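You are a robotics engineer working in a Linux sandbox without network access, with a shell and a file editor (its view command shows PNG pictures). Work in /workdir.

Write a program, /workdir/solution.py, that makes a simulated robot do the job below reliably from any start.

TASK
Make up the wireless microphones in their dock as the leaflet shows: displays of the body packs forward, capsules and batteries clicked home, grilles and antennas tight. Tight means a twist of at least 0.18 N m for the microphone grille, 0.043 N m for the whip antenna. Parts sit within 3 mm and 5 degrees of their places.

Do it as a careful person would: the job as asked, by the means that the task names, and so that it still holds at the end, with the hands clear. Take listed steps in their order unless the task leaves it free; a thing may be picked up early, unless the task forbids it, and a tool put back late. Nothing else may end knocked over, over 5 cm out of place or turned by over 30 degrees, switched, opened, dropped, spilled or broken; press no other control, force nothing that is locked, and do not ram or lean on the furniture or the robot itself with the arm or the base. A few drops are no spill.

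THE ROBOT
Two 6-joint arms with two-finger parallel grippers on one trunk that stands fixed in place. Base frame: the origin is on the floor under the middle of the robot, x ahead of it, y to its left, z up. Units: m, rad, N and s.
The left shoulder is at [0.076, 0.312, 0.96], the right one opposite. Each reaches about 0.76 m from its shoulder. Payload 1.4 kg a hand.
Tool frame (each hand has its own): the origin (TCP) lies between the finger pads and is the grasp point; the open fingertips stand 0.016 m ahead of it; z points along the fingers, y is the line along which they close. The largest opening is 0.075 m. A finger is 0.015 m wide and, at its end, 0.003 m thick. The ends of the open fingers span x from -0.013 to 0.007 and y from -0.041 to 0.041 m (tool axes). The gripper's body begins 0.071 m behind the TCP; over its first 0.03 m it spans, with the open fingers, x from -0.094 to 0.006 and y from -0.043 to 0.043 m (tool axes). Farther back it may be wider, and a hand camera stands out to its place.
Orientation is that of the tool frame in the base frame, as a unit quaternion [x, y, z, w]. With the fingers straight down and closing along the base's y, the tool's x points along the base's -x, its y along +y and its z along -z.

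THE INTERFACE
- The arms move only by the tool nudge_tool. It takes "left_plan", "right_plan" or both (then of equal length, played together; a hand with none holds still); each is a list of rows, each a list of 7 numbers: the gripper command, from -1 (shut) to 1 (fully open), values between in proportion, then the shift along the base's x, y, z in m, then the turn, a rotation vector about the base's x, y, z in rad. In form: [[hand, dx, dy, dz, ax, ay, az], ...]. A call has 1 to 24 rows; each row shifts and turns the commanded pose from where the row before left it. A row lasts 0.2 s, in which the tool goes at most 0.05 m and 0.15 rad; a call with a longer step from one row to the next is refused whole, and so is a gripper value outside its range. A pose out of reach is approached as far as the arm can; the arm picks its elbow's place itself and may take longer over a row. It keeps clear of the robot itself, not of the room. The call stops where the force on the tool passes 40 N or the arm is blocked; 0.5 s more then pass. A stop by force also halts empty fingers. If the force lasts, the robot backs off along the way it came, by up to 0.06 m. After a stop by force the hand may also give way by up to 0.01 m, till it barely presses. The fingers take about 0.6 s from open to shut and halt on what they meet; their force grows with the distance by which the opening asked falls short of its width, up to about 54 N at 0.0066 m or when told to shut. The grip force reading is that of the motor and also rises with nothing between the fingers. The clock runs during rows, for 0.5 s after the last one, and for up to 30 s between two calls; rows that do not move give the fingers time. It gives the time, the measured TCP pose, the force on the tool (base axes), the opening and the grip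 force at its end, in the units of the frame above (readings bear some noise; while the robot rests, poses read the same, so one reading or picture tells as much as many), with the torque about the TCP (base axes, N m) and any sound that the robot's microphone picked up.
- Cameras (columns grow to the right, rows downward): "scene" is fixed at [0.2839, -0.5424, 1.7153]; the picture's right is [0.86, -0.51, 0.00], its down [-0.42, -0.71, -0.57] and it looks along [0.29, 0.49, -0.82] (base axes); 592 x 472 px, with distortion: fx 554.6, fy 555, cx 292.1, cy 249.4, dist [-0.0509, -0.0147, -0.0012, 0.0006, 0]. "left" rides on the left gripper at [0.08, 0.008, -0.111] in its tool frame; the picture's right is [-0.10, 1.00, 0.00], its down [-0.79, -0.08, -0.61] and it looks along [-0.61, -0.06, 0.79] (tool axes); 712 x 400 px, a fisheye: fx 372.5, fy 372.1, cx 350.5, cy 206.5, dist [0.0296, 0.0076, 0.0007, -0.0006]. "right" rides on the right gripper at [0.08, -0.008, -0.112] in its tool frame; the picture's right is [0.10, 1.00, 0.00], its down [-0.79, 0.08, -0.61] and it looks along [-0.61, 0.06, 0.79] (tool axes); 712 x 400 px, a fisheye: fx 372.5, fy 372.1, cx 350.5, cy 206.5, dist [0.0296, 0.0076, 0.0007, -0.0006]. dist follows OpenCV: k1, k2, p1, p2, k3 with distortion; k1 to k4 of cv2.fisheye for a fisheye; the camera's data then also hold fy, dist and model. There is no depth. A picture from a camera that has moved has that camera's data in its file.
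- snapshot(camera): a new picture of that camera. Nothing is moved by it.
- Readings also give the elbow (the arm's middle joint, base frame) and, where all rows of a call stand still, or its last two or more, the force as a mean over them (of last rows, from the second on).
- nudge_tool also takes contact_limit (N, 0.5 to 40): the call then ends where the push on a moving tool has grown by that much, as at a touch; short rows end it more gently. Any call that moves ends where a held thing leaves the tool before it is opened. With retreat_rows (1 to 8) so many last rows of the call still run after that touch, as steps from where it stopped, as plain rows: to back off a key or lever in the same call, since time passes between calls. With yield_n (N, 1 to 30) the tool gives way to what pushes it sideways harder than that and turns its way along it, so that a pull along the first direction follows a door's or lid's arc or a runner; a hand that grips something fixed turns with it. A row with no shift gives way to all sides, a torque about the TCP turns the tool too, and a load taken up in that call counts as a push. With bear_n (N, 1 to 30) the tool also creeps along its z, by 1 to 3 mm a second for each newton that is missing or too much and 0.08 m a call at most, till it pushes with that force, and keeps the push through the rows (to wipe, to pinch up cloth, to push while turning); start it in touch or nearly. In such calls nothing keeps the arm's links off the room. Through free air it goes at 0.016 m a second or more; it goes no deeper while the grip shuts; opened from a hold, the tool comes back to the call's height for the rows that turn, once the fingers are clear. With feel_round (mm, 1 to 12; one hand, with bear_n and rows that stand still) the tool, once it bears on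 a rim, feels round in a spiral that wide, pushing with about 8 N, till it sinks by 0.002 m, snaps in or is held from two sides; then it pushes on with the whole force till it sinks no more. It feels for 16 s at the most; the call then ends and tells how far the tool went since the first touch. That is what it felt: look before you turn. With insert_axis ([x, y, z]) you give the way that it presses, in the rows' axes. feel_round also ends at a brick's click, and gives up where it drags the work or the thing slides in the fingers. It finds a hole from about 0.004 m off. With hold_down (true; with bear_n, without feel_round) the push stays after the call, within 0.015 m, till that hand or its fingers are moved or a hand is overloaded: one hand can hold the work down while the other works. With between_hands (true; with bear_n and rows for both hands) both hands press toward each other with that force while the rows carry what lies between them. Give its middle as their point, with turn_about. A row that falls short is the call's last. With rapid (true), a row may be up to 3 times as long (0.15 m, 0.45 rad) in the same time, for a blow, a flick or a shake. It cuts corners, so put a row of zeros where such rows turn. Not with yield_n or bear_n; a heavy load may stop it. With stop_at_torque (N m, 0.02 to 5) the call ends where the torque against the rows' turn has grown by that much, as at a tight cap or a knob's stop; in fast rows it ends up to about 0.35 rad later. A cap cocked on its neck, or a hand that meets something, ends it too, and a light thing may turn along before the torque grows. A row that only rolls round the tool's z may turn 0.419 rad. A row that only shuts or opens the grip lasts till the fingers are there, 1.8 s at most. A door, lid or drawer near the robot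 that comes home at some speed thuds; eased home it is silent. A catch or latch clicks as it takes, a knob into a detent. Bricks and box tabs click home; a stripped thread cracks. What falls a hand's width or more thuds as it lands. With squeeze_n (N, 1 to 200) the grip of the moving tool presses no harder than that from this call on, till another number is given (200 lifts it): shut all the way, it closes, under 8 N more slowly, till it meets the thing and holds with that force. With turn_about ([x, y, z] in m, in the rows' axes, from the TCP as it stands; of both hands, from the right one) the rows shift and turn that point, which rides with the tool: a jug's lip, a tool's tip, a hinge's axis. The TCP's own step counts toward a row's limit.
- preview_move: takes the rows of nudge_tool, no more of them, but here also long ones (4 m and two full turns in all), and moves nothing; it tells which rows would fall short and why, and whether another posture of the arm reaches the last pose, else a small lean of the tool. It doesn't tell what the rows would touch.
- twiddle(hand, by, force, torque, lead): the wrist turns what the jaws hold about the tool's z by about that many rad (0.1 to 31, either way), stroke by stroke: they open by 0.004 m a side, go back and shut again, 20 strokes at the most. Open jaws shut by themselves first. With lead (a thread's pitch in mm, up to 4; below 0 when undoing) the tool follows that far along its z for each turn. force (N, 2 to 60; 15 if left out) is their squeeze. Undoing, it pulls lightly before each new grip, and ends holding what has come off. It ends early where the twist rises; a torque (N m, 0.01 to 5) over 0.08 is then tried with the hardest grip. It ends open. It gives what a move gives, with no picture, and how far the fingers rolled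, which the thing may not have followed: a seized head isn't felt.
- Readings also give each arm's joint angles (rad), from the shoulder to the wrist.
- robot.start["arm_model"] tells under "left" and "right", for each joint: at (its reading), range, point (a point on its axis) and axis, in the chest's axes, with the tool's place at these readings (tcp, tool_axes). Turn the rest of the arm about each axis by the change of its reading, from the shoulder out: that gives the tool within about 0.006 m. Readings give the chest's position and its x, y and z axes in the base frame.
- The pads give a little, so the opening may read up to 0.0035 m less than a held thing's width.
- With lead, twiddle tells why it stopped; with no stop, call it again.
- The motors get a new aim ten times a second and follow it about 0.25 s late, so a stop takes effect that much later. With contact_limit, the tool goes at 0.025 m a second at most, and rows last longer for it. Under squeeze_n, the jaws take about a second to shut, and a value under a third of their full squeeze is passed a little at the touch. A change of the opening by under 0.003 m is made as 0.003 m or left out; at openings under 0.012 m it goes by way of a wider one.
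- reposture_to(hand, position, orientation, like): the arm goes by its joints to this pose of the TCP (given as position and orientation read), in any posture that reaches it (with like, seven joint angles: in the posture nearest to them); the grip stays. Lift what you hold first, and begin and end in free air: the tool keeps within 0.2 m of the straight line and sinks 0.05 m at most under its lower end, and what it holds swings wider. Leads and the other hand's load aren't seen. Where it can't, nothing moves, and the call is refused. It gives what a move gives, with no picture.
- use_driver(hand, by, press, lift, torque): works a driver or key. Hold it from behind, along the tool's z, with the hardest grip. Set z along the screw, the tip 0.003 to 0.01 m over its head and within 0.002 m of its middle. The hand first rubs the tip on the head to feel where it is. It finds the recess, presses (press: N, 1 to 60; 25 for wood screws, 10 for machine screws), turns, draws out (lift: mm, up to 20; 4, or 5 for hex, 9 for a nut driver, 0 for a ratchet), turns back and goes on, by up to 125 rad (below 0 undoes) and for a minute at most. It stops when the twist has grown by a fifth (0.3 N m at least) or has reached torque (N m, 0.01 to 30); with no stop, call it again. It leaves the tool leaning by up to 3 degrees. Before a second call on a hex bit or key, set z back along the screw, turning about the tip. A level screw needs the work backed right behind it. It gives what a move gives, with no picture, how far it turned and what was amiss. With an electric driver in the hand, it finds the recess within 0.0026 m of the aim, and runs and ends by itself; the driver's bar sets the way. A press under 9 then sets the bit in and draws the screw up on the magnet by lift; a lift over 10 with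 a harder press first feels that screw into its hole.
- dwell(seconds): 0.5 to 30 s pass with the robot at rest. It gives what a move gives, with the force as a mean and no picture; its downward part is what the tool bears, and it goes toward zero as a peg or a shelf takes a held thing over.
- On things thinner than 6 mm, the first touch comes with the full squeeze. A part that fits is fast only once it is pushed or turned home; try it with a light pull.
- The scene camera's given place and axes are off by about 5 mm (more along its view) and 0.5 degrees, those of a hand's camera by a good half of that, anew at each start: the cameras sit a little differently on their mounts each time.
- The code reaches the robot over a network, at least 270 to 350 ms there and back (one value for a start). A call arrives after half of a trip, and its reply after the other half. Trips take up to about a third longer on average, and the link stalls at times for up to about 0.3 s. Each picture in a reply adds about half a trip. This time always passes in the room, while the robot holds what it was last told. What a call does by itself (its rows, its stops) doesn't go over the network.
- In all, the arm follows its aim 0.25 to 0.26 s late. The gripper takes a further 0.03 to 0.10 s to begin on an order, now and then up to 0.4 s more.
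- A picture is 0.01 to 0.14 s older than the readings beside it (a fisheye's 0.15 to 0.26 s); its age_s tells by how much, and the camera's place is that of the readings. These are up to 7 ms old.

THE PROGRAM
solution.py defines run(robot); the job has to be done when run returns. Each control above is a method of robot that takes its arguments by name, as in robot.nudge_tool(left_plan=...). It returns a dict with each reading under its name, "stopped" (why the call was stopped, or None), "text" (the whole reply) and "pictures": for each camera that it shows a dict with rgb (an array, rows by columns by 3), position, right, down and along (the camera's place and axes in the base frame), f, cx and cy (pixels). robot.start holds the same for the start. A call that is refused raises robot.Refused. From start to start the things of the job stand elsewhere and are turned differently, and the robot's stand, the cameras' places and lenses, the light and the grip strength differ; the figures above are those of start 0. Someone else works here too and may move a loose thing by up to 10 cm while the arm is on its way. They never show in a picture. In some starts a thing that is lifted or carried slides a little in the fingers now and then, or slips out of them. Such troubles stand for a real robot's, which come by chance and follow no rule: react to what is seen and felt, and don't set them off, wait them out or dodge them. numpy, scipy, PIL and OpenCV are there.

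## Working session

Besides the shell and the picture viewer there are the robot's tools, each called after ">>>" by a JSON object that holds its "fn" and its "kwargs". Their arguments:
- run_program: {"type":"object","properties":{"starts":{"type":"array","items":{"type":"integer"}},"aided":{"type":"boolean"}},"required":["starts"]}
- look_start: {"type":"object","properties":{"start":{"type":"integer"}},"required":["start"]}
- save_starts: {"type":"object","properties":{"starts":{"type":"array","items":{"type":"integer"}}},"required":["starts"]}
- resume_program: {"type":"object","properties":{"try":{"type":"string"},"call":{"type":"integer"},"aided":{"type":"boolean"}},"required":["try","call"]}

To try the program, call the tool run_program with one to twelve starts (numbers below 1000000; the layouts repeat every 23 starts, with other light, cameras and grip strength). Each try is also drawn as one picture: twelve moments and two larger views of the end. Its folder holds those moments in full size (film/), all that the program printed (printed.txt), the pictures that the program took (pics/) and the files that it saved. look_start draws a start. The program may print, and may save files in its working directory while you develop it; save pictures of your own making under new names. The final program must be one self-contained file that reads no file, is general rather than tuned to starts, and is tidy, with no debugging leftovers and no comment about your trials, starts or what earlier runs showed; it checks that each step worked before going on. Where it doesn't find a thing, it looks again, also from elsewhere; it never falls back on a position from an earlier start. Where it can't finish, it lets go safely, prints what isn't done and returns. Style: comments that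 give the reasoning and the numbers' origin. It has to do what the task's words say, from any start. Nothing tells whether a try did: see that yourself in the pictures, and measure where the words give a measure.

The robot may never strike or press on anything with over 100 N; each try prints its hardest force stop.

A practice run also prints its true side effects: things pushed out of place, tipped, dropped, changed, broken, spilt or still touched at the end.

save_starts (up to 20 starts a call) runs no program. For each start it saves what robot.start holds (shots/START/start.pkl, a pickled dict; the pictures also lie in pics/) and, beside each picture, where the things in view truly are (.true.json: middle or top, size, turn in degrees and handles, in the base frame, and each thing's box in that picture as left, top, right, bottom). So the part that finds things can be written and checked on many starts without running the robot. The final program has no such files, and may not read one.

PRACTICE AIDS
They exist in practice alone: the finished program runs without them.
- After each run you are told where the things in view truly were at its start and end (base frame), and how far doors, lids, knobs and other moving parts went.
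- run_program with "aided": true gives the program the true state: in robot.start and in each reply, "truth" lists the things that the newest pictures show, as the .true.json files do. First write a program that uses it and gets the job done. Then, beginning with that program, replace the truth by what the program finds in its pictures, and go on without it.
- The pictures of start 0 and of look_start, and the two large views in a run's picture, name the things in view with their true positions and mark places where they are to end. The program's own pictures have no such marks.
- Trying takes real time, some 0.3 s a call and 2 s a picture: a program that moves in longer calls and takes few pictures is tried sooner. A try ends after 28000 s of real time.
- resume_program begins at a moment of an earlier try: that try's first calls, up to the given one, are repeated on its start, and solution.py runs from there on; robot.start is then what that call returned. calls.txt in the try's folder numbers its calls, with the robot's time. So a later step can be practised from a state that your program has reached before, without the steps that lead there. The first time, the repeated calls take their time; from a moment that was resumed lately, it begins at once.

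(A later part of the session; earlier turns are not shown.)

View /workdir/view/a.png

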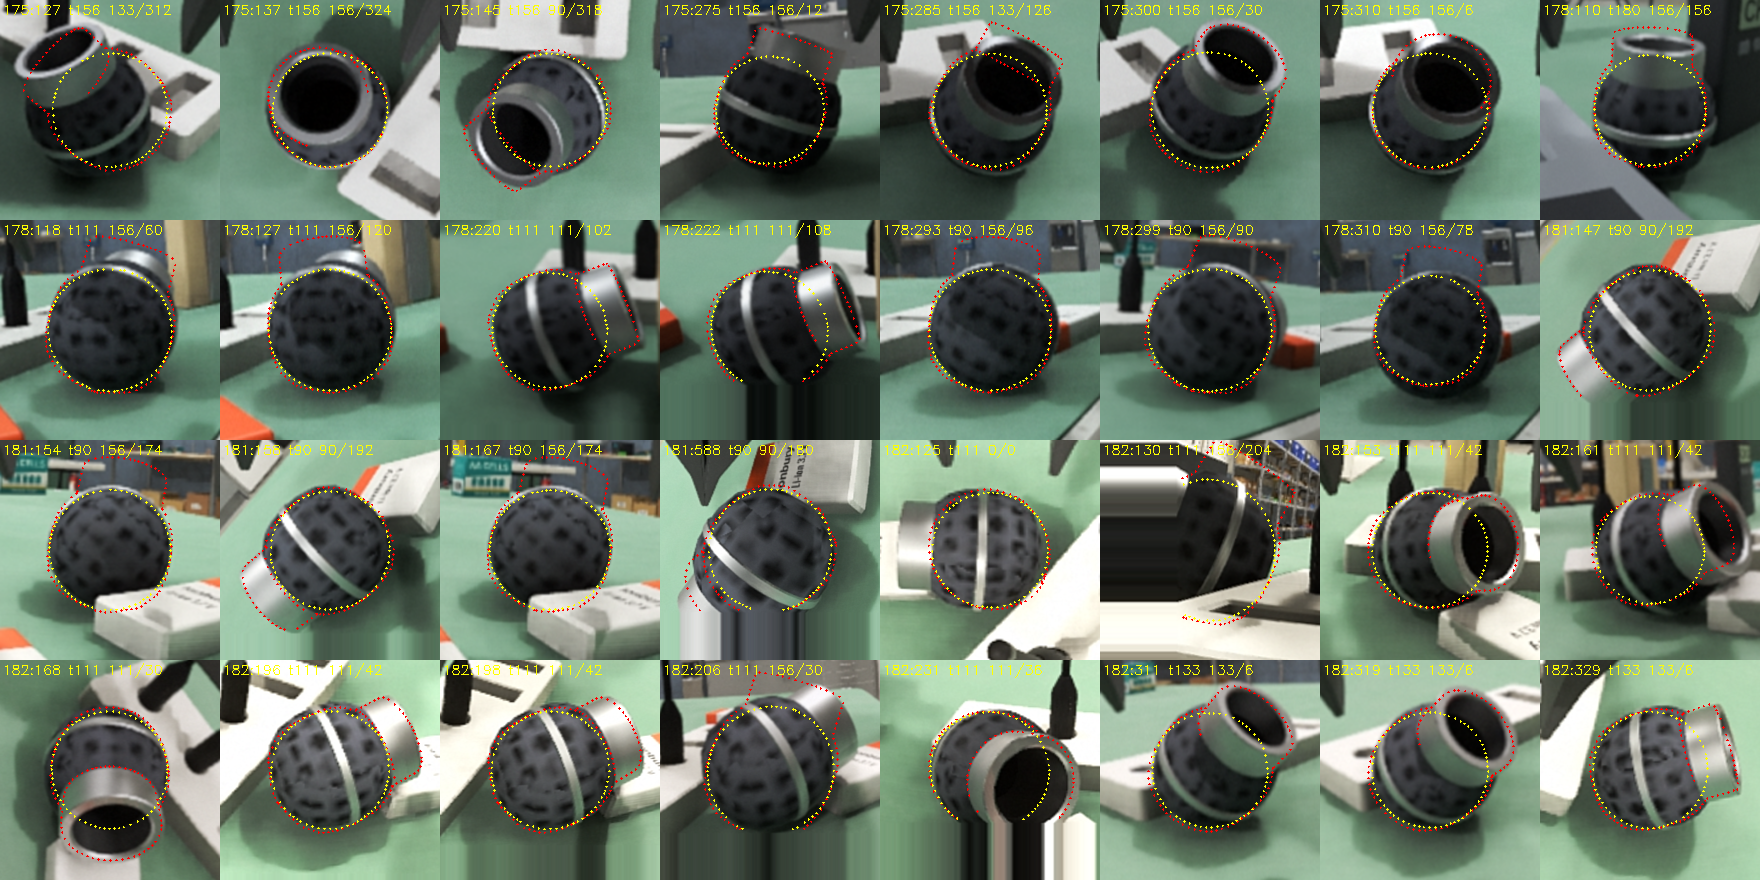

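```bash
cd /workdir && cat dev/fnd.py dev/fall.sh dev/t68.py; cat src/a_geometry.py | sed -n 1,164p
```

```text
# offline survey replay: python3 dev/fnd.py [-v] starts...
from offline import *
G=load(); globals().update(G)
import builtins,time; print=builtins.print
class Replay:
    def __init__(s,n):
        old=glob.glob(f'/workdir/runs/*_start{n}/survey.pkl')
        if old: s.start,s.out=pickle.load(open(old[-1],'rb'))
        else:
            d=sorted(glob.glob(f'/workdir/runs/*_start{n}'))[0 if int(n)!=40 and int(n)!=49 else -1]; s.start,log=read_log(d); s.out=[]; last=s.start
            for _,name,kw,r,look in log:
                if name!='snapshot': last=r
                elif len(s.out)<10: s.out.append(dict(camera=kw['camera'],picture=pickle.load(open(f'{d}/ov/{look:03d}.pkl','rb'))['picture'],reply=last,lean=[np.zeros(6)]*2))
        s.truth=Fake(int(n)%23).truth
    def snapshot(s,camera): return {'pictures':{camera:s.now['picture']}}
def errors(w,truth):
    """per thing error after the best rigid alignment in the plane"""
    pairs=[]
    for t in w.things:
        c=[x for x in truth if TRUE_SHAPES.get(x['name']) is t.shape]
        if c: pairs.append((t,min(c,key=lambda x:np.linalg.norm(x['centre']-t.middle))))
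    if not pairs: return []
    P=np.array([t.middle[:2] for t,_ in pairs]); Q=np.array([x['centre'][:2] for _,x in pairs]); ok=np.linalg.norm(P-Q,axis=1)<.04
    if ok.sum()>=3:
        a=(P-P[ok].mean(0))@[1,1j]; b=(Q-Q[ok].mean(0))@[1,1j]; r=np.sum((b*a.conj())[ok]); r/=abs(r); e=abs(a*r-b); dy=np.angle(r)
    else: e=np.linalg.norm(P-Q,axis=1); dy=0
    out=[]
    for (t,x),d in zip(pairs,e):
        flag=''
        if t.shape in (DOCK,HOLDER,BLACK_PACK,BEIGE_PACK):
            y=wrap(np.arctan2(t.T[1,0],t.T[0,0])+dy-x['yaw']*DEG)/DEG
            if t.shape is HOLDER: y=(y+90)%180-90
            if abs(y)>4: flag+=' yaw%+.0f'%y
        if t.shape is HANDLE:
            y=wrap(np.arctan2(t.T[1,2],t.T[0,2])+dy-(x['yaw']+90)*DEG)/DEG
            if abs(y)>4: flag+=' yaw%+.0f'%y
        tilt=angle_between(t.T[:3,2],UP)/DEG
        if abs(tilt-x['tilt'])>15 or abs(t.middle[2]-x['centre'][2])>.005: flag+=' tilt%.0f/%.0f'%(tilt,x['tilt'])
        out.append((t,d*1e3,flag))
    return out
def draw(w,view):
    im=view.rgb.copy()
    bodies=[(t.shape,t.T) for t in w.things]
    if bodies:
        e=Edges(view,bodies+[b for a in w.arms for b in a.bodies()],range(len(bodies)),2.)
        if len(e.owner):
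            for u in view.project(e.points(bodies)): cv2.circle(im,(int(u[0]*8),int(u[1]*8)),4,(255,0,255),-1,cv2.LINE_8,3)
    return cv2.resize(im,(640,360),interpolation=cv2.INTER_AREA)
def replay(n,verbose=False,hook=None):
    r=Replay(n); w=World(r); ims=[]; t0=time.process_time()
    for k,o in enumerate(r.out if len(r.out)!=9 or r.out[1]["reply"]["left_joint angles"][0]>0 else [r.out[i] for i in (0,2,3,4,1,6,7,8,5)]):
        r.now=o
        for a,l in zip(w.arms,o['lean']): a.take(o['reply'] if 'left_position' in o['reply'] else o['moved']); a.lean=l
        arm={a.side:a for a in w.arms}.get(o['camera'])
        seen=w.look(arm)
        if hook: hook(w,seen,o)
        if verbose:
            print(k,o['camera'],'%.1fs'%(time.process_time()-t0),'lost',[t.name for t in w.lost],'| off',['%s %.0f%s'%(t.name,d,f) for t,d,f in errors(w,r.truth) if d>6 or f],'| poor',['%s %.0f/%.2f'%(t.name,*v) for t,v in seen.items() if v[0]>5 and v[1]<.55])
            ims.append(draw(w,w.view))
    E=errors(w,r.truth)
    print(n,'%.0fs'%(time.process_time()-t0),'rms %.1f'%np.sqrt(np.mean([d*d for _,d,_ in E if d<10])),'lost',[t.name for t in w.lost],'off',['%s %.0f%s'%(t.name,d,f) for t,d,f in E if d>3 or f],flush=True)
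    if verbose: cv2.imwrite('/workdir/view/a.png',np.vstack([np.hstack(ims[-9:][i:i+3]) for i in range(0,9,3)])[...,::-1])
    return w
if __name__=='__main__':
    for n in sys.argv[1:]:
        if n!='-v': replay(n,'-v' in sys.argv)
#!/bin/sh
cd /workdir; export OPENBLAS_NUM_THREADS=1
L=${@:-23 24 25 26 27 28 30 31 32 33 34 50 52 58 59 60 61 62 64 65 66 67 68}; L=$(echo $L | tr ' ' '\n'); A=$(echo "$L" | awk 'NR%2'); B=$(echo "$L" | awk 'NR%2==0')
python3 dev/fnd.py $A > /tmp/o1 2>&1 & python3 dev/fnd.py $B > /tmp/o2 2>&1; wait; cat /tmp/o1 /tmp/o2 | grep -v "^   register" | sort -n | cut -c1-220
# leaflet candidates per look
import sys,fnd
from fnd import *
import builtins; print=builtins.print
name=sys.argv[2] if len(sys.argv)>2 else 'leaflet'
of=G['fit_alone']; 
def fa(view,shape,T,play,screens):
    r=of(view,shape,T,play,screens)
    if shape.name==name: print('      fit',np.round(r[0][:2,3],3),'yaw %.0f'%(np.arctan2(r[0][1,0],r[0][0,0])/DEG),'len %.0f agreed %.2f'%(r[1],r[2]),'free %.2f'%CAN[0].stands_free(shape,r[0]))
    return r
G['fit_alone']=fa
oo=Sight.offers; CAN=[None]
def offers(s,canvas,thing,guesses):
    CAN[0]=canvas; r=oo(s,canvas,thing,guesses)
    if thing.name==name and not getattr(canvas,'told',0):
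        canvas.told=1
        R=canvas.rate(thing.shape,np.reshape([T for _,T,_ in guesses],(-1,4,4)))
        for (o,T,p),x in list(zip(guesses,map(Rating._make,zip(*R))))[:2]: print('    guess',np.round(T[:2,3],3),'yaw %.0f'%(np.arctan2(T[1,0],T[0,0])/DEG),' '.join('%s %.2f'%kv for kv in x._asdict().items()))
    return r
Sight.offers=offers
G['print']=lambda *a,**k:None
r=Replay(sys.argv[1]); print([(t['centre'],t['yaw']) for t in r.truth if name in t['name']])
replay(sys.argv[1],True)
from collections import namedtuple
from contextlib import contextmanager
from functools import cache, cached_property, partial
from itertools import islice, product

import cv2
import numpy as np
from scipy.spatial import ConvexHull
from scipy.spatial.distance import cdist
from scipy.spatial.transform import Rotation

# ----------------------------------------------------------------------------
# Poses: 4 x 4 matrices, or stacks of them
# ----------------------------------------------------------------------------
MM = 0.001
DEG = np.pi / 180
UP = np.array([0.0, 0.0, 1.0])


def shift(*xyz):
    p = np.asarray(xyz[0], float) if len(xyz) == 1 else np.stack(np.broadcast_arrays(*xyz), -1)
    T = np.zeros(p.shape[:-1] + (4, 4)) + np.eye(4)
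    T[..., :3, 3] = p
    return T


def turn(axis, angle):
    angle = np.asarray(angle, float)
    i, j = (axis + 1) % 3, (axis + 2) % 3
    T = np.zeros(angle.shape + (4, 4)) + np.eye(4)
    T[..., i, i] = T[..., j, j] = np.cos(angle)
    T[..., j, i] = np.sin(angle)
    T[..., i, j] = -np.sin(angle)
    return T


def rot_x(angle):
    return turn(0, angle)


def rot_y(angle):
    return turn(1, angle)


def rot_z(angle):
    return turn(2, angle)


def pose(R, p):
    T = shift(p)
    T[..., :3, :3] = R
    return T


def inverse(T):
    R = np.swapaxes(T[..., :3, :3], -1, -2)
    return pose(R, -(R @ T[..., :3, 3:])[..., 0])


def place(T, points):
    return np.asarray(points, float) @ np.swapaxes(T[..., :3, :3], -1, -2) + (
        T[..., None, :3, 3] if T.ndim > 2 else T[:3, 3])


def unit(v):
    v = np.asarray(v, float)
    return v / (np.linalg.norm(v, axis=-1, keepdims=True) + 1e-12)


def small_move(d):
    """The pose of a shift d[:3] and a rotation vector d[3:]."""
    return pose(Rotation.from_rotvec(d[3:]).as_matrix(), d[:3])


def gap(A, B):
    """Shift and rotation vector, in base axes, that lead from pose B to pose A."""
    return np.r_[A[:3, 3] - B[:3, 3], Rotation.from_matrix(A[:3, :3] @ B[:3, :3].T).as_rotvec()]


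def moved(T, d):
    """T after a shift and a turn about its own origin, both in base axes."""
    return pose(Rotation.from_rotvec(d[3:]).as_matrix() @ T[:3, :3], T[:3, 3] + d[:3])


def wrap(angle):
    return (angle + np.pi) % (2 * np.pi) - np.pi


def inside(outline, xy, margin=0.0):
    """Whether points lie that far within the convex hull of an outline's points."""
    sides = ConvexHull(outline).equations
    return np.all([xy @ side[:2] + side[2] < -margin for side in sides], 0)


def in_batches(function, size, *arrays):
    """Apply a function to a few rows of the arrays at a time, which takes far less memory."""
    return np.concatenate([function(*(a[k:k + size] for a in arrays)) for k in range(0, len(arrays[0]), size)] or [[]])


def angle_between(a, b):
    return np.arccos(np.clip(np.sum(unit(a) * unit(b), -1), -1, 1))


# ----------------------------------------------------------------------------
# The arm. The numbers are those of robot.start["arm_model"]: a turntable,
# three parallel joints (shoulder, elbow, pitch), a sideways joint and a roll.
# ----------------------------------------------------------------------------
BASE = {'left': np.array([0.06, 0.3, 0.96]), 'right': np.array([0.06, -0.3, 0.96])}
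SHOULDER_OUT, UPPER_ARM, FOREARM, WRIST_LINK = 0.02, 0.264, 0.2522, 0.0738
ELBOW_BEND = 0.2402
TCP_FROM_WRIST = np.array([0.044, 0.0, 0.1665])
JOINT_LOW = np.array([-2.5, -1.536, ELBOW_BEND, -1.536, -1.536, -2.059])
JOINT_HIGH = np.array([2.5, 2.059, 3.054, 1.536, 1.536, 2.059])
DOWN = np.diag([-1.0, 1.0, -1.0, 1.0])


def joints_for(side, T):
    """Joint angles for tool poses. Out of reach, the elbow reads below its range."""
    R = T[..., :3, :3]
    w = T[..., :3, 3] - R @ TCP_FROM_WRIST - BASE[side]
    heading = np.arctan2(w[..., 1], w[..., 0])
    R = rot_z(-heading)[..., :3, :3] @ R
    sideways = np.arcsin(np.clip(R[..., 1, 2], -1, 1))
    pitch = np.arctan2(R[..., 0, 2], R[..., 2, 2]) % (2 * np.pi)
    roll = np.arctan2(R[..., 1, 0], R[..., 1, 1])
    r = np.hypot(w[..., 0], w[..., 1]) - SHOULDER_OUT - WRIST_LINK * np.sin(pitch)
    z = w[..., 2] - WRIST_LINK * np.cos(pitch)
    cos = (r * r + z * z - UPPER_ARM ** 2 - FOREARM ** 2) / (2 * UPPER_ARM * FOREARM)
    bend = np.arccos(np.clip(cos, -1, 1))
    shoulder = np.arctan2(r, z) - np.arctan2(FOREARM * np.sin(bend), UPPER_ARM + FOREARM * np.cos(bend))
    elbow = bend + ELBOW_BEND - np.maximum(cos - 1, 0)
    return np.stack([heading, shoulder, elbow, pitch - shoulder - elbow, sideways, roll], -1)


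def arm_frames(side, q):
    """Frames at the shoulder, elbow, pitch joint, wrist centre and TCP."""
    q = np.moveaxis(np.asarray(q, float), -1, 0)
    shoulder = shift(BASE[side]) @ rot_z(q[0]) @ shift(SHOULDER_OUT, 0, 0) @ rot_y(q[1])
    elbow = shoulder @ shift(0, 0, UPPER_ARM) @ rot_y(q[2] - ELBOW_BEND)
    pitch = elbow @ shift(0, 0, FOREARM) @ rot_y(q[3] + ELBOW_BEND)
    wrist = pitch @ shift(0, 0, WRIST_LINK) @ rot_x(-q[4])
    return shoulder, elbow, pitch, wrist, wrist @ rot_z(q[5]) @ shift(TCP_FROM_WRIST)


def tool_at(side, q):
    return arm_frames(side, q)[-1]


def jacobian(side, q):
    """Shift and turn of the tool, in base axes, for each joint."""
    shoulder, elbow, pitch, wrist, tool = arm_frames(side, q)
    axes = np.array([UP, shoulder[:3, 1], elbow[:3, 1], pitch[:3, 1], -wrist[:3, 0], wrist[:3, 2]])
    points = np.array([BASE[side]] + [f[:3, 3] for f in (shoulder, elbow, pitch, wrist, wrist)])
    return np.vstack([np.cross(axes, tool[:3, 3] - points).T, axes.T])


def joint_room(q):
    """How far the nearest joint is from the end of its range."""
    return np.minimum(q - JOINT_LOW, JOINT_HIGH - q).min(-1)


def leaning(heading, tilt):
    """The tool with level jaws, tilted from straight down toward that heading."""
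    return rot_z(heading) @ rot_y(-np.asarray(tilt)) @ DOWN
```

```bash
cd /workdir && export OPENBLAS_NUM_THREADS=1 PYTHONPATH=$PYTHONPATH:dev && python3 - <<'E'
from ed import edit
edit('src/b_shapes.py',("""def upside_down(shape):
    return shift(0, 0, shape.size[2]) @ rot_x(np.pi)
""","""def upside_down(shape):
    return shift(0, 0, shape.size[2]) @ rot_x(np.pi)


def rolled(tilt):
    \"\"\"The grille on its ball, so many degrees from upright.\"\"\"
    return shift(0, 0, -place(rot_y(tilt * DEG), GRILLE.solids[0].corners)[:, 2].min()) @ rot_y(tilt * DEG)
"""),
("""FALLS = {CAPSULE: [upside_down(CAPSULE)], GRILLE: [lying(17, 0.2), upside_down(GRILLE)],
""","""FALLS = {CAPSULE: [upside_down(CAPSULE)], GRILLE: [rolled(facet) for facet in (90, 111, 133, 156, 180)],
"""),
("TIPPING = {CAPSULE: [lying(18, -20 * DEG)], GRILLE: [lying(35.5, -20 * DEG), lying(17, 0.2)]}","TIPPING = {CAPSULE: [lying(18, -20 * DEG)]}"),
("""ANTENNA = Shape('antenna',""","""BALL = np.array([0, 0, 32]) * MM  # the middle of its ball, round which a bright band runs
ANTENNA = Shape('antenna',"""))
E
cat > dev/t75.py <<'E'
# run the real finder (guesses/offers/polish) on the grille dataset, incl. upright ones -> /tmp/gr2_K.pkl (canvas-free: pose found)
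from offline import *
G=load(); globals().update(G)
import builtins,types; print=builtins.print
SH={s.name:s for s in STOCK}
def canvas_of(o):
    v=View(o['picture'],o['T']); c=np.array(o['t']['centre']); cv=Canvas(v)
    fi=iter(FINGERS[::-1]+FINGERS)
    scr=[(next(fi) if n=='finger' else PALM if n=='palm' else SH[n],T) for n,T in o['bodies']]; scr=[(s,T) for s,T in scr if not(s is GRILLE and np.linalg.norm(place(T,s.centre)-c)<.035)]
    for s,T in scr:
        if s.name in('finger','palm'): cv.blank(cv.covered(s,T)[0],8)
    cv.keep_to(o['outline'])
    for s,T in scr:
        if s.name not in('finger','palm'): cv.paint(s,T)
    return v,cv,scr,c
if __name__=='__main__':
  part=int(sys.argv[1]); out=[]
  for n in (175,176,178,181,182,173,174,177,179,180)[part::2]:
    d=f'/workdir/runs/058_start{n}'; got=[]; up=[]; bare=0
    for k,f in enumerate(sorted(glob.glob(d+'/ov/*.pkl'))[:340]):
        o=pickle.load(open(f,'rb')); v=None
        if k<10:
            v=View(o['picture'],o['T']); cv=Canvas(v); at,inp=cv.under(v.project(CELLS)); bare=bare|(cv2.morphologyEx((inp&(cv.table[at]<4)).astype(np.uint8),cv2.MORPH_OPEN,np.ones((3,3)))>0)
        for t in o['truth'] or []:
            if 'grille' in t['name'] and t['centre'][2]<.775 and not (n==176 and t['centre'][0]>.6):
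                c=np.array(t['centre']); eye=o['T'][:3,3]
                if angle_between(eye-c,UP)>68*DEG or np.linalg.norm(eye-c)>.42: continue
                v=v or View(o['picture'],o['T'])
                if v.shows(v.project(c),25): (got if t['tilt']>20 else up).append(dict(o,run=n,look=int(f[-7:-4]),t=t))
    pick=lambda L,m:[L[i] for i in np.unique(np.linspace(0,len(L)-1,m).astype(int))] if L else []
    for o in pick(got,30)+pick(up,8):
        o['outline']=CELLS[bare>0][:,:2]; o['outline']=o['outline'][ConvexHull(o['outline']).vertices]
        v,cv,scr,c=canvas_of(o)
        th=types.SimpleNamespace(shape=GRILLE,fell=True,middle=c)
        w=Sight.__new__(Sight); w.things=[]; w.lost=[]; w.rng=np.random.default_rng(0); w.screens=lambda *a:scr
        offers=w.offers(cv,th,w.guesses(cv,th,o['outline'])); r=None
        while offers and r is None:
            best=[x for x in offers[:3] if x[0]>.7*offers[0][0]]; r=w.polish(cv,th,best); offers=offers[len(best):]
        o['found']=r and r[0]; out.append(o)
    print(n,len(got),len(up),'found',''.join('x' if o['found'] is not None else '.' for o in out if o['run']==n),flush=True)
  pickle.dump(out,open('/tmp/gr2_%d.pkl'%part,'wb'))
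E
rm /tmp/grilles.pkl; time (python3 dev/t75.py 0 & python3 dev/t75.py 1; wait)
```

```text
176 21 11 found xx.................x..xxxx.xx
175 34 12 found x...x.xx.xxx..xx....xx.x.x.x..xx.x..x.
181 11 39 found xx.xxxxxxxxxxxxxxxx
173 0 23 found xxxxxxxx
177 0 49 found xxx..xxx
178 30 5 found x.xx.x..xxx...xxx...xxxxxx.xxxxxxxx
180 0 14 found xxxx.xxx
182 50 20 found xx.x.xx.xx.x.x.x...x...xxxxxxxxxxxxxxx
174 33 7 found xxxxxxxxxxxxxxxx.x..........x.xxx.xxx
179 0 9 found xxx....x
real	2m1.214s
user	2m49.851s
sys	0m3.770s
```

```bash
cd /workdir && export OPENBLAS_NUM_THREADS=1 PYTHONPATH=$PYTHONPATH:dev && python3 - <<'E'
from ed import edit
edit('src/c_vision2.py',("""    def stands_free(self, shape, T):""","""    def banded(self, poses):
        \"\"\"For poses of a grille: how well its bright band shows, and its collar. Its dark ball looks the same from all sides.\"\"\"
        view, light, around = self.view, self.tints[..., 2], rot_z(np.arange(0, 360, 10) * DEG)[:, :3, 0]
        balls = place(poses, [BALL]) - view.eye

        def circle(radius, height, normals=around):
            sight = place(poses, (radius * around + height * UP) * MM) - view.eye
            at, in_picture = self.under(view.project(view.eye + sight))
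            facing = -np.sum(normals @ poses[:, :3, :3].swapaxes(1, 2) * unit(sight), 2)
            return at, np.maximum(facing, 0) * in_picture * (np.linalg.norm(sight, axis=2) < self.depth[at]), sight

        bright, beside = (np.max([light[circle(24, height)[0]] for height in heights], 0) for heights in ((31, 33), (27, 37)))
        band = np.sum(np.minimum(circle(24, 32)[1], 0.5) * (np.clip((bright - beside) / 0.4, 0, 1) - 0.3), 1) / 9
        mesh, collar = np.percentile(beside, 25), 0
        for at, shown, sight in (circle(16.5, 3), circle(16.5, 9), circle(15.5, 0, 0 * around - UP)):
            # Before the ball the collar is paler than the mesh; beside it, it is unlike what is known to be there.
            over_ball = np.linalg.norm(np.cross(unit(sight), balls), axis=2) < 24 * MM
            fits = np.where(over_ball, (light[at] - mesh - 0.3) / 0.3 * (np.sum((sight - balls) * sight, 2) < 0), (self.misfit[at] - 4) / 3)
            collar = collar + np.sum(shown * np.clip(fits, -1, 1), 1) / 25
        return np.c_[band, collar]

    def stands_free(self, shape, T):"""))
edit('src/e_sight.py',("""    def retrace(self, arm, thing, length, share):""","""    def orient(self, canvas, T):
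        \"\"\"The pose of a fallen grille whose ball is seen as at the pose T, or None if the picture doesn't tell how it has rolled.\"\"\"
        eye, headings = canvas.view.eye, np.arange(0, 360, 6) * DEG
        rests = np.concatenate([[UPRIGHT]] + [rot_z(headings) @ rest for rest in FALLS[GRILLE]])
        sight, balls = place(T, BALL) - eye, place(rests, [BALL])[:, 0]
        poses = shift(eye + np.outer((TABLE_Z + balls[:, 2] - eye[2]) / sight[2], sight) - balls) @ rests
        poses = np.concatenate([shift(x * MM, y * MM, 0) @ poses for x, y in product((0, -3, 3), repeat=2)])
        band, collar = in_batches(canvas.banded, 500, poses).T
        best = np.argmax(merit := 2 * band + collar)
        rival = merit[angle_between(poses[:, :3, 2], poses[best, :3, 2]) > 35 * DEG].max()
        print('   orient %.0f/%.0f band %.2f collar %.2f lead %.2f' % (np.arccos(poses[best, 2, 2]) / DEG, np.arctan2(*poses[best, 1::-1, 2]) / DEG, band[best], collar[best], merit[best] - rival)); self.dbg = poses[best], band[best], collar[best], merit[best] - rival  # DEV
        return poses[best] if band[best] > 0.2 and merit[best] > rival + 0.2 else None

    def retrace(self, arm, thing, length, share):"""))
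E
cat > dev/t76.py <<'E'
from t75 import *
G['print']=lambda *a,**k:None
D=sum((pickle.load(open('/tmp/gr2_%d.pkl'%k,'rb')) for k in (0,1)),[]); w=Sight.__new__(Sight); last=None; ims=[]; nf=[]
def crop(o,v,c,T,txt):
    u=v.project(c); rr=int(.045/v.grain(c)); im=cv2.resize(cv2.getRectSubPix(v.rgb,(2*rr+1,2*rr+1),tuple(map(float,u))),(180,180),interpolation=cv2.INTER_CUBIC)
    if T is not None:
        e=Edges(v,[(GRILLE,T)],[0],rr/20)
        for p in (v.project(e.points([(GRILLE,T)]))-u)*180/(2*rr+1)+89.5: cv2.circle(im,(int(p[0]*8),int(p[1]*8)),6,(255,0,0),-1,8,3)
    im=im[::-1,::-1].copy(); cv2.putText(im,'%d:%d t%d %s'%(o['run'],o['look'],o['t']['tilt'],txt),(2,14),0,.42,(255,255,0),1); return im
for o in D:
    key=(o['run'],o['t']['tilt']>20 and (tuple(np.round(o['t']['centre'],2)),o['t']['tilt']))
    if o['found'] is None:
        nf.append(crop(o,View(o['picture'],o['T']),np.array(o['t']['centre']),None,'')); continue
    v,cv,scr,c=canvas_of(o)
    if key!=last: print('\n##',o['run'],o['t']['tilt'],end=': ')
    last=key; r=w.orient(cv,o['found']); T,b,cl,lead=w.dbg; s='%.0f/%.0f'%(np.arccos(T[2,2])/DEG,np.arctan2(T[1,2],T[0,2])/DEG)
    print(s if r is not None else '(%s %.1f %.1f %.1f)'%(s,b,cl,lead),end=' ')
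    if r is None or abs(np.arccos(T[2,2])/DEG-o['t']['tilt'])>10: ims.append(crop(o,v,c,T,s+('?' if r is None else ' BAD')))
sel=lambda L,m:[L[i] for i in np.linspace(0,len(L)-1,m).astype(int)]
ims=sel(ims,30)+sel(nf,20); cv2.imwrite('view/a.png',np.vstack([np.hstack(ims[i:i+10]) for i in range(0,50,10)])[...,::-1])
E
time python3 dev/t76.py
```

```text
## 175 156: (156/-36 0.1 1.0 0.4) (156/-48 -0.1 1.1 0.3) (156/-42 0.0 0.9 0.1) (156/-54 -0.0 1.4 1.2) (156/-36 0.1 1.6 0.9) (156/-42 -0.0 1.5 0.5) (156/-42 0.0 1.5 1.1) 
## 175 156: (156/18 0.0 1.6 0.8) 156/24 (156/30 0.1 1.6 1.2) 156/24 156/18 (156/30 0.2 1.6 1.2) (156/30 0.1 1.6 1.2) 
## 175 0: (90/-120 -0.2 0.4 0.2) (90/-72 -0.0 0.2 0.0) 0/0 (0/0 -0.0 0.0 0.1) 
## 178 180: 180/12 
## 178 111: 111/102 (133/90 -0.0 1.1 0.7) 111/102 111/108 111/102 111/102 111/102 111/96 111/96 
## 178 90: 90/108 90/102 90/108 90/102 90/108 90/108 (90/120 0.3 0.1 0.2) 90/108 (90/108 0.3 -0.5 0.2) 
## 178 0: (0/0 -0.1 0.1 0.1) 0/0 0/0 0/0 0/0 
## 182 111: 111/42 111/42 111/36 111/36 
## 182 111: 111/42 111/30 111/36 (111/36 0.2 1.0 0.4) 111/36 111/36 (111/36 -0.1 1.0 0.3) 
## 182 133: 133/0 (133/-6 -0.0 0.7 0.7) (133/-12 -0.1 1.4 0.3) 133/0 133/0 (133/-6 -0.0 0.6 0.5) 133/6 
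## 182 0: (0/0 -0.1 0.2 0.2) 0/0 180/12 (133/-48 0.0 0.3 0.0) 180/114 0/0 (180/6 0.5 -0.4 0.1) 180/138 
## 174 156: 156/30 156/30 156/24 156/24 156/30 156/30 156/30 156/30 156/30 156/30 156/30 (156/54 -0.0 1.5 0.6) (156/12 -0.1 1.6 0.7) 156/24 156/30 (156/54 -0.1 1.5 0.8) 156/24 (156/36 -0.1 1.5 0.5) 
## 174 0: 0/0 (0/0 0.0 0.0 0.1) (0/0 0.5 -0.0 0.0) 0/0 180/42 0/0 
## 179 0: 0/0 0/0 (0/0 0.3 0.0 0.0) 0/0 
## 176 90: 90/-36 90/-36 (111/132 -0.0 0.4 0.1) 
## 176 0: (111/-6 0.0 0.3 0.3) (0/0 0.1 0.2 0.1) 0/0 0/0 (0/0 0.5 -0.1 0.2) 0/0 
## 181 90: 90/-162 90/-162 90/-156 90/-156 90/-162 90/-168 90/-168 90/-156 90/-162 90/-156 
## 181 0: 180/24 (90/42 0.0 0.0 0.0) (0/0 0.4 0.3 0.1) 0/0 0/0 180/90 0/0 (180/24 0.4 0.2 0.1) 
## 173 0: 0/0 (0/0 0.4 -0.3 0.2) (0/0 0.2 0.2 0.1) (0/0 -0.0 0.0 0.1) (180/96 0.3 0.2 0.2) 0/0 0/0 (90/96 -0.1 0.7 0.4) 
## 177 0: 0/0 0/0 (180/24 0.5 -0.4 0.2) (0/0 0.5 0.3 0.0) 0/0 (180/54 0.5 -0.2 0.2) 
## 180 0: 0/0 0/0 0/0 0/0 (180/6 0.5 -0.1 0.2) 0/0 0/0 
real	0m46.258s
user	0m44.866s
sys	0m1.376s
```

View /workdir/view/a.png

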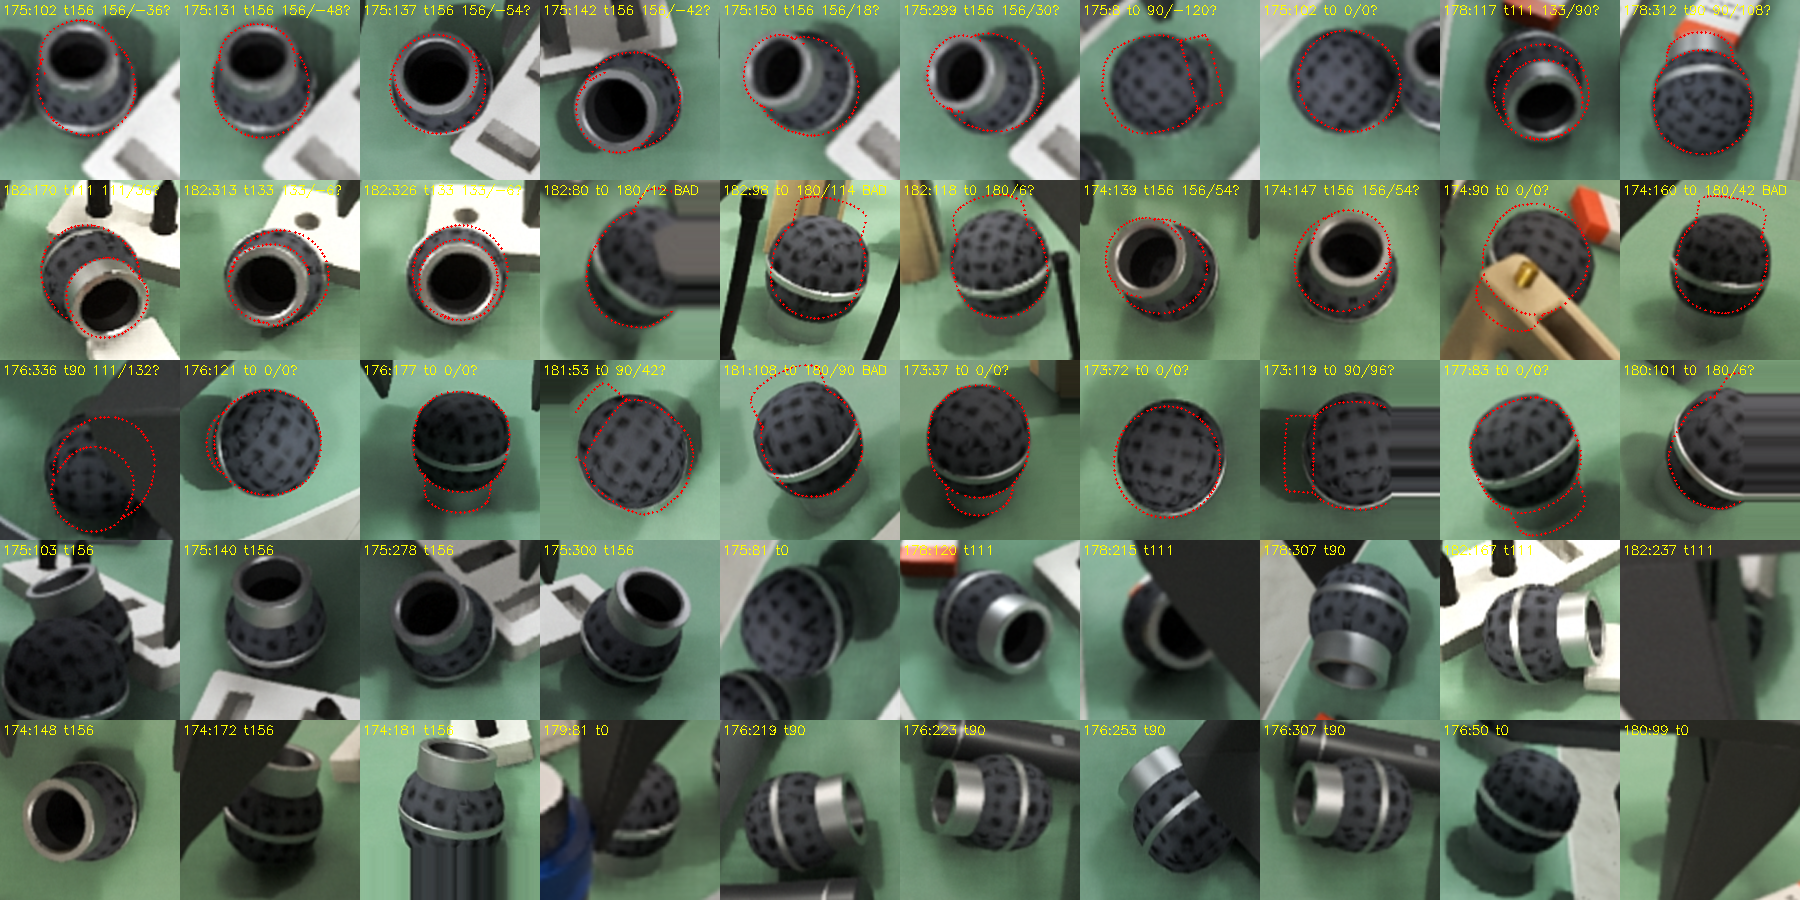

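```bash
cd /workdir && export OPENBLAS_NUM_THREADS=1 PYTHONPATH=$PYTHONPATH:dev && python3 - <<'E'
from ed import edit
import re
s=open('src/e_sight.py').read()
a=s.index('    def orient(self'); b=s.index('    def retrace(self')
s=s[:a]+s[b:]
open('src/e_sight.py','w').write(s)
edit('src/e_sight.py',("""    def guesses(self, canvas, thing, outline):""","""    def orient(self, canvas, thing, T):
        \"\"\"The pose of a grille that may have rolled, given a pose T that puts its ball where the picture shows it.\"\"\"
        eye = canvas.view.eye
        rests = np.concatenate([[UPRIGHT]] + [rot_z(np.arange(0, 360, 6) * DEG) @ rest for rest in FALLS[GRILLE]])
        balls = place(rests, [BALL])[:, 0]
        for step in (5 * MM, 2 * MM):
            sight = place(T, BALL) - eye
            poses = shift(eye + np.outer((TABLE_Z + balls[:, 2] - eye[2]) / sight[2], sight) - balls) @ rests
            poses = np.concatenate([shift(x, y, 0) @ poses for x, y in product((0, -step, step), repeat=2)])
            band, collar = in_batches(canvas.banded, 500, poses).T
            # On the table the collar mirrors it, and can't be seen. The axis known so far has to be clearly beaten.
            known = (angle_between(poses[:, :3, 2], thing.T[:3, 2]) < 7 * DEG) & (thing in self.things)
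            T = poses[np.argmax(2 * band + np.where(poses[:, 2, 2] > 0.9, 0.55, collar) + known * (0.1 + 0.4 * (thing.grain < np.inf)))]
        return T

    def guesses(self, canvas, thing, outline):"""),
("""        # Antennas come in their holder, and only batteries come on any of their faces.
""","""        if thing.may_roll:
            balls = canvas.search(shape, FALLS[GRILLE][0], allowed, self.rng)
            return [(1.0, self.orient(canvas, thing, T), None) for T in balls[canvas.rate(shape, balls).match > 0.45]]
        # Antennas come in their holder, and only batteries come on any of their faces.
"""),
("rating.match > (0.45 if shape.mottled else 0.6)","rating.match > (0.45 if shape.mottled or thing.may_roll else 0.6)"),
("""            upright = shape in ROUND and T[2, 2] ** 2 > 0.9
            for angle in [0] if upright else""","""            decided = shape is GRILLE or (shape in ROUND and T[2, 2] ** 2 > 0.9)
            for angle in [0] if decided else"""),
("""        if thing in self.things:
            attempt(1.1""","""        if thing in self.things and not thing.may_roll:
            attempt(1.1"""),
("""                if not (thing in doubted and seen[thing][1] > 0.6
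""","""                if not (thing in doubted and seen[thing][1] > 0.6 and not thing.may_roll
"""),
("""    @property
    def root(self):""","""    @property
    def may_roll(self):
        return self.fell and self.shape is GRILLE

    @property
    def root(self):"""),
("""    \"\"\"Whether a picture can tell how a thing lies. It can't at a grazing angle, nor of a pack that is seen edge-on.\"\"\"
    sight = unit(view.eye - thing.middle)
""","""    \"\"\"Whether a picture can tell how a thing lies. It can't at a grazing angle, nor of a pack that is seen edge-on.
    How a grille has rolled shows only from close above.\"\"\"
    sight = unit(view.eye - thing.middle)
    if thing.may_roll:
        return angle_between(sight, UP) < 58 * DEG and view.grain(thing.middle) < 0.9 * MM
"""))
E
cat > dev/t76.py <<'E'
from t75 import *
import time
G['print']=lambda *a,**k:None
D=pickle.load(open('/tmp/gr2_%s.pkl'%sys.argv[1],'rb')); last=None; ims=[]; nf=[]
def crop(o,v,c,T,txt):
    u=v.project(c); rr=int(.045/v.grain(c)); im=cv2.resize(cv2.getRectSubPix(v.rgb,(2*rr+1,2*rr+1),tuple(map(float,u))),(180,180),interpolation=cv2.INTER_CUBIC)
    if T is not None:
        e=Edges(v,[(GRILLE,T)],[0],rr/20)
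        for p in (v.project(e.points([(GRILLE,T)]))-u)*180/(2*rr+1)+89.5: cv2.circle(im,(int(p[0]*8),int(p[1]*8)),6,(255,0,0),-1,8,3)
    im=im[::-1,::-1].copy(); cv2.putText(im,'%d:%d t%d %s'%(o['run'],o['look'],o['t']['tilt'],txt),(2,14),0,.42,(255,255,0),1); return im
t0=time.time()
for o in D:
    key=(o['run'],o['t']['tilt']>20 and (tuple(np.round(o['t']['centre'],2)),o['t']['tilt']))
    v,cv,scr,c=canvas_of(o)
    if cv.rate(GRILLE,shift(c-GRILLE.centre)[None]).shown<.6: continue
    if key!=last: print('\n##',o['run'],o['t']['tilt'],end=': ')
    last=key
    th=types.SimpleNamespace(shape=GRILLE,fell=True,may_roll=True,middle=c,T=np.eye(4),grain=np.inf)
    w=Sight.__new__(Sight); w.things=[]; w.lost=[]; w.rng=np.random.default_rng(0); w.screens=lambda *a:scr
    gs=w.guesses(cv,th,o['outline']); offers=w.offers(cv,th,gs); r=None; why='g%do%d'%(len(gs),len(offers))
    while offers and r is None:
        best=[x for x in offers[:3] if x[0]>.7*offers[0][0]]; r=w.polish(cv,th,best); offers=offers[len(best):]
    tell=telling(v,th)
    if r is None:
        print(why,end=' ')
        if gs: R=cv.rate(GRILLE,gs[0][1][None]); why+=' m%.2f e%.2f'%(R.match[0],R.evidence[0]/R.size[0])
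        ims.append(crop(o,v,c,gs[0][1] if gs else None,'')); cv2.putText(ims[-1],why,(2,170),0,.45,(255,255,0),1); continue
    T=r[0]; s='%.0f/%.0f'%(np.arccos(T[2,2])/DEG,np.arctan2(T[1,2],T[0,2])/DEG*(abs(T[2,2])<.99))
    print(s if tell else '(%s)'%s,end=' ')
    if abs(np.arccos(T[2,2])/DEG-o['t']['tilt'])>10: ims.append(crop(o,v,c,T,s+(' BAD' if tell else '?')))
print('\n',(time.time()-t0)/len(D)); pickle.dump(ims,open('/tmp/ims%s.pkl'%sys.argv[1],'wb'))
E
cat > dev/t76.sh <<'E'
python3 dev/t76.py 0 > /tmp/o0 & python3 dev/t76.py 1 > /tmp/o1; wait; cat /tmp/o0 /tmp/o1
python3 -c "
import pickle,numpy as np,cv2
L=sum((pickle.load(open('/tmp/ims%d.pkl'%k,'rb')) for k in (0,1)),[]); print(len(L)); L=[L[i] for i in np.unique(np.linspace(0,len(L)-1,40).astype(int))]; L+=[0*L[0]]*(-len(L)%10)
cv2.imwrite('view/a.png',np.vstack([np.hstack(L[i:i+10]) for i in range(0,len(L),10)])[...,::-1])"
E
time sh dev/t76.sh
```

```text
## 175 156: (156/-60) g4o2 (156/-30) g6o4 (156/-41) g3o3 g5o5 g4o3 156/-27 g4o3 g4o4 g4o4 
## 175 156: (156/18) (156/19) g6o6 g6o6 g6o4 g3o0 (156/30) g6o5 g6o5 (156/24) g5o5 (156/23) g6o6 (156/23) g5o4 g5o4 
## 175 0: (0/0) (0/0) g5o5 g4o4 g4o4 g6o6 (0/-0) g5o3 
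## 178 180: 180/0 
## 178 111: 111/102 111/98 111/95 g5o5 111/100 g6o6 111/98 111/102 111/101 111/99 (111/101) g5o5 111/103 
## 178 90: g3o3 90/114 90/108 0/-0 90/118 0/-0 90/108 g6o6 90/112 90/107 0/0 
## 178 0: 0/0 0/0 0/0 0/0 0/-0 
## 182 111: 111/37 111/37 111/38 111/39 g4o4 111/36 
## 182 111: 111/38 g4o4 90/-46 111/38 111/36 111/35 g5o5 111/37 111/38 111/34 g5o4 g4o2 g4o4 g5o1 
## 182 133: (133/1) 133/-10 133/-2 (133/5) (133/4) g3o2 (133/-3) 
## 182 0: (0/0) (0/-0) (156/92) (0/-0) 0/-0 (0/0) (0/-0) 
## 174 156: 156/28 156/24 156/29 133/54 156/23 133/-3 156/30 156/24 g2o0 156/29 156/23 156/30 156/28 156/28 g1o0 156/28 g3o3 156/23 156/29 156/24 g4o3 g4o4 g4o2 g4o4 g3o2 g4o4 (156/30) (156/22) (156/28) (156/33) 
## 174 0: (0/-0) (0/0) (0/-0) (0/0) (0/0) 
## 179 0: (0/-0) (0/-0) (0/-0) 
 1.331519392820505

## 176 90: (90/-35) 90/-35 g6o6 90/-33 g6o6 90/-33 g5o5 g6o6 g4o4 90/-35 g6o5 90/-35 g6o6 g6o6 g6o6 90/-36 g6o6 g4o4 g6o6 g6o6 
## 176 0: g5o5 g4o4 0/0 0/-0 0/-0 g1o0 (0/0) 0/-0 
## 181 90: 90/-160 (90/-160) g6o6 90/-159 90/-159 90/-160 (90/-163) (90/-160) 90/-158 90/-159 90/-162 
## 181 0: (0/0) 90/-50 (0/-0) 0/0 0/-0 (0/0) 156/-1 (0/-0) 
## 173 0: 0/0 0/0 g5o5 0/0 g3o0 (0/-0) (0/-0) g4o4 
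## 177 0: (0/0) 0/-0 0/-0 (0/0) (0/-0) 0/-0 
## 180 0: 0/-0 0/0 0/-0 (0/0) 0/0 0/-0 0/-0 
 1.4612790048122406
74
real	3m28.714s
user	5m10.127s
sys	0m2.598s
```

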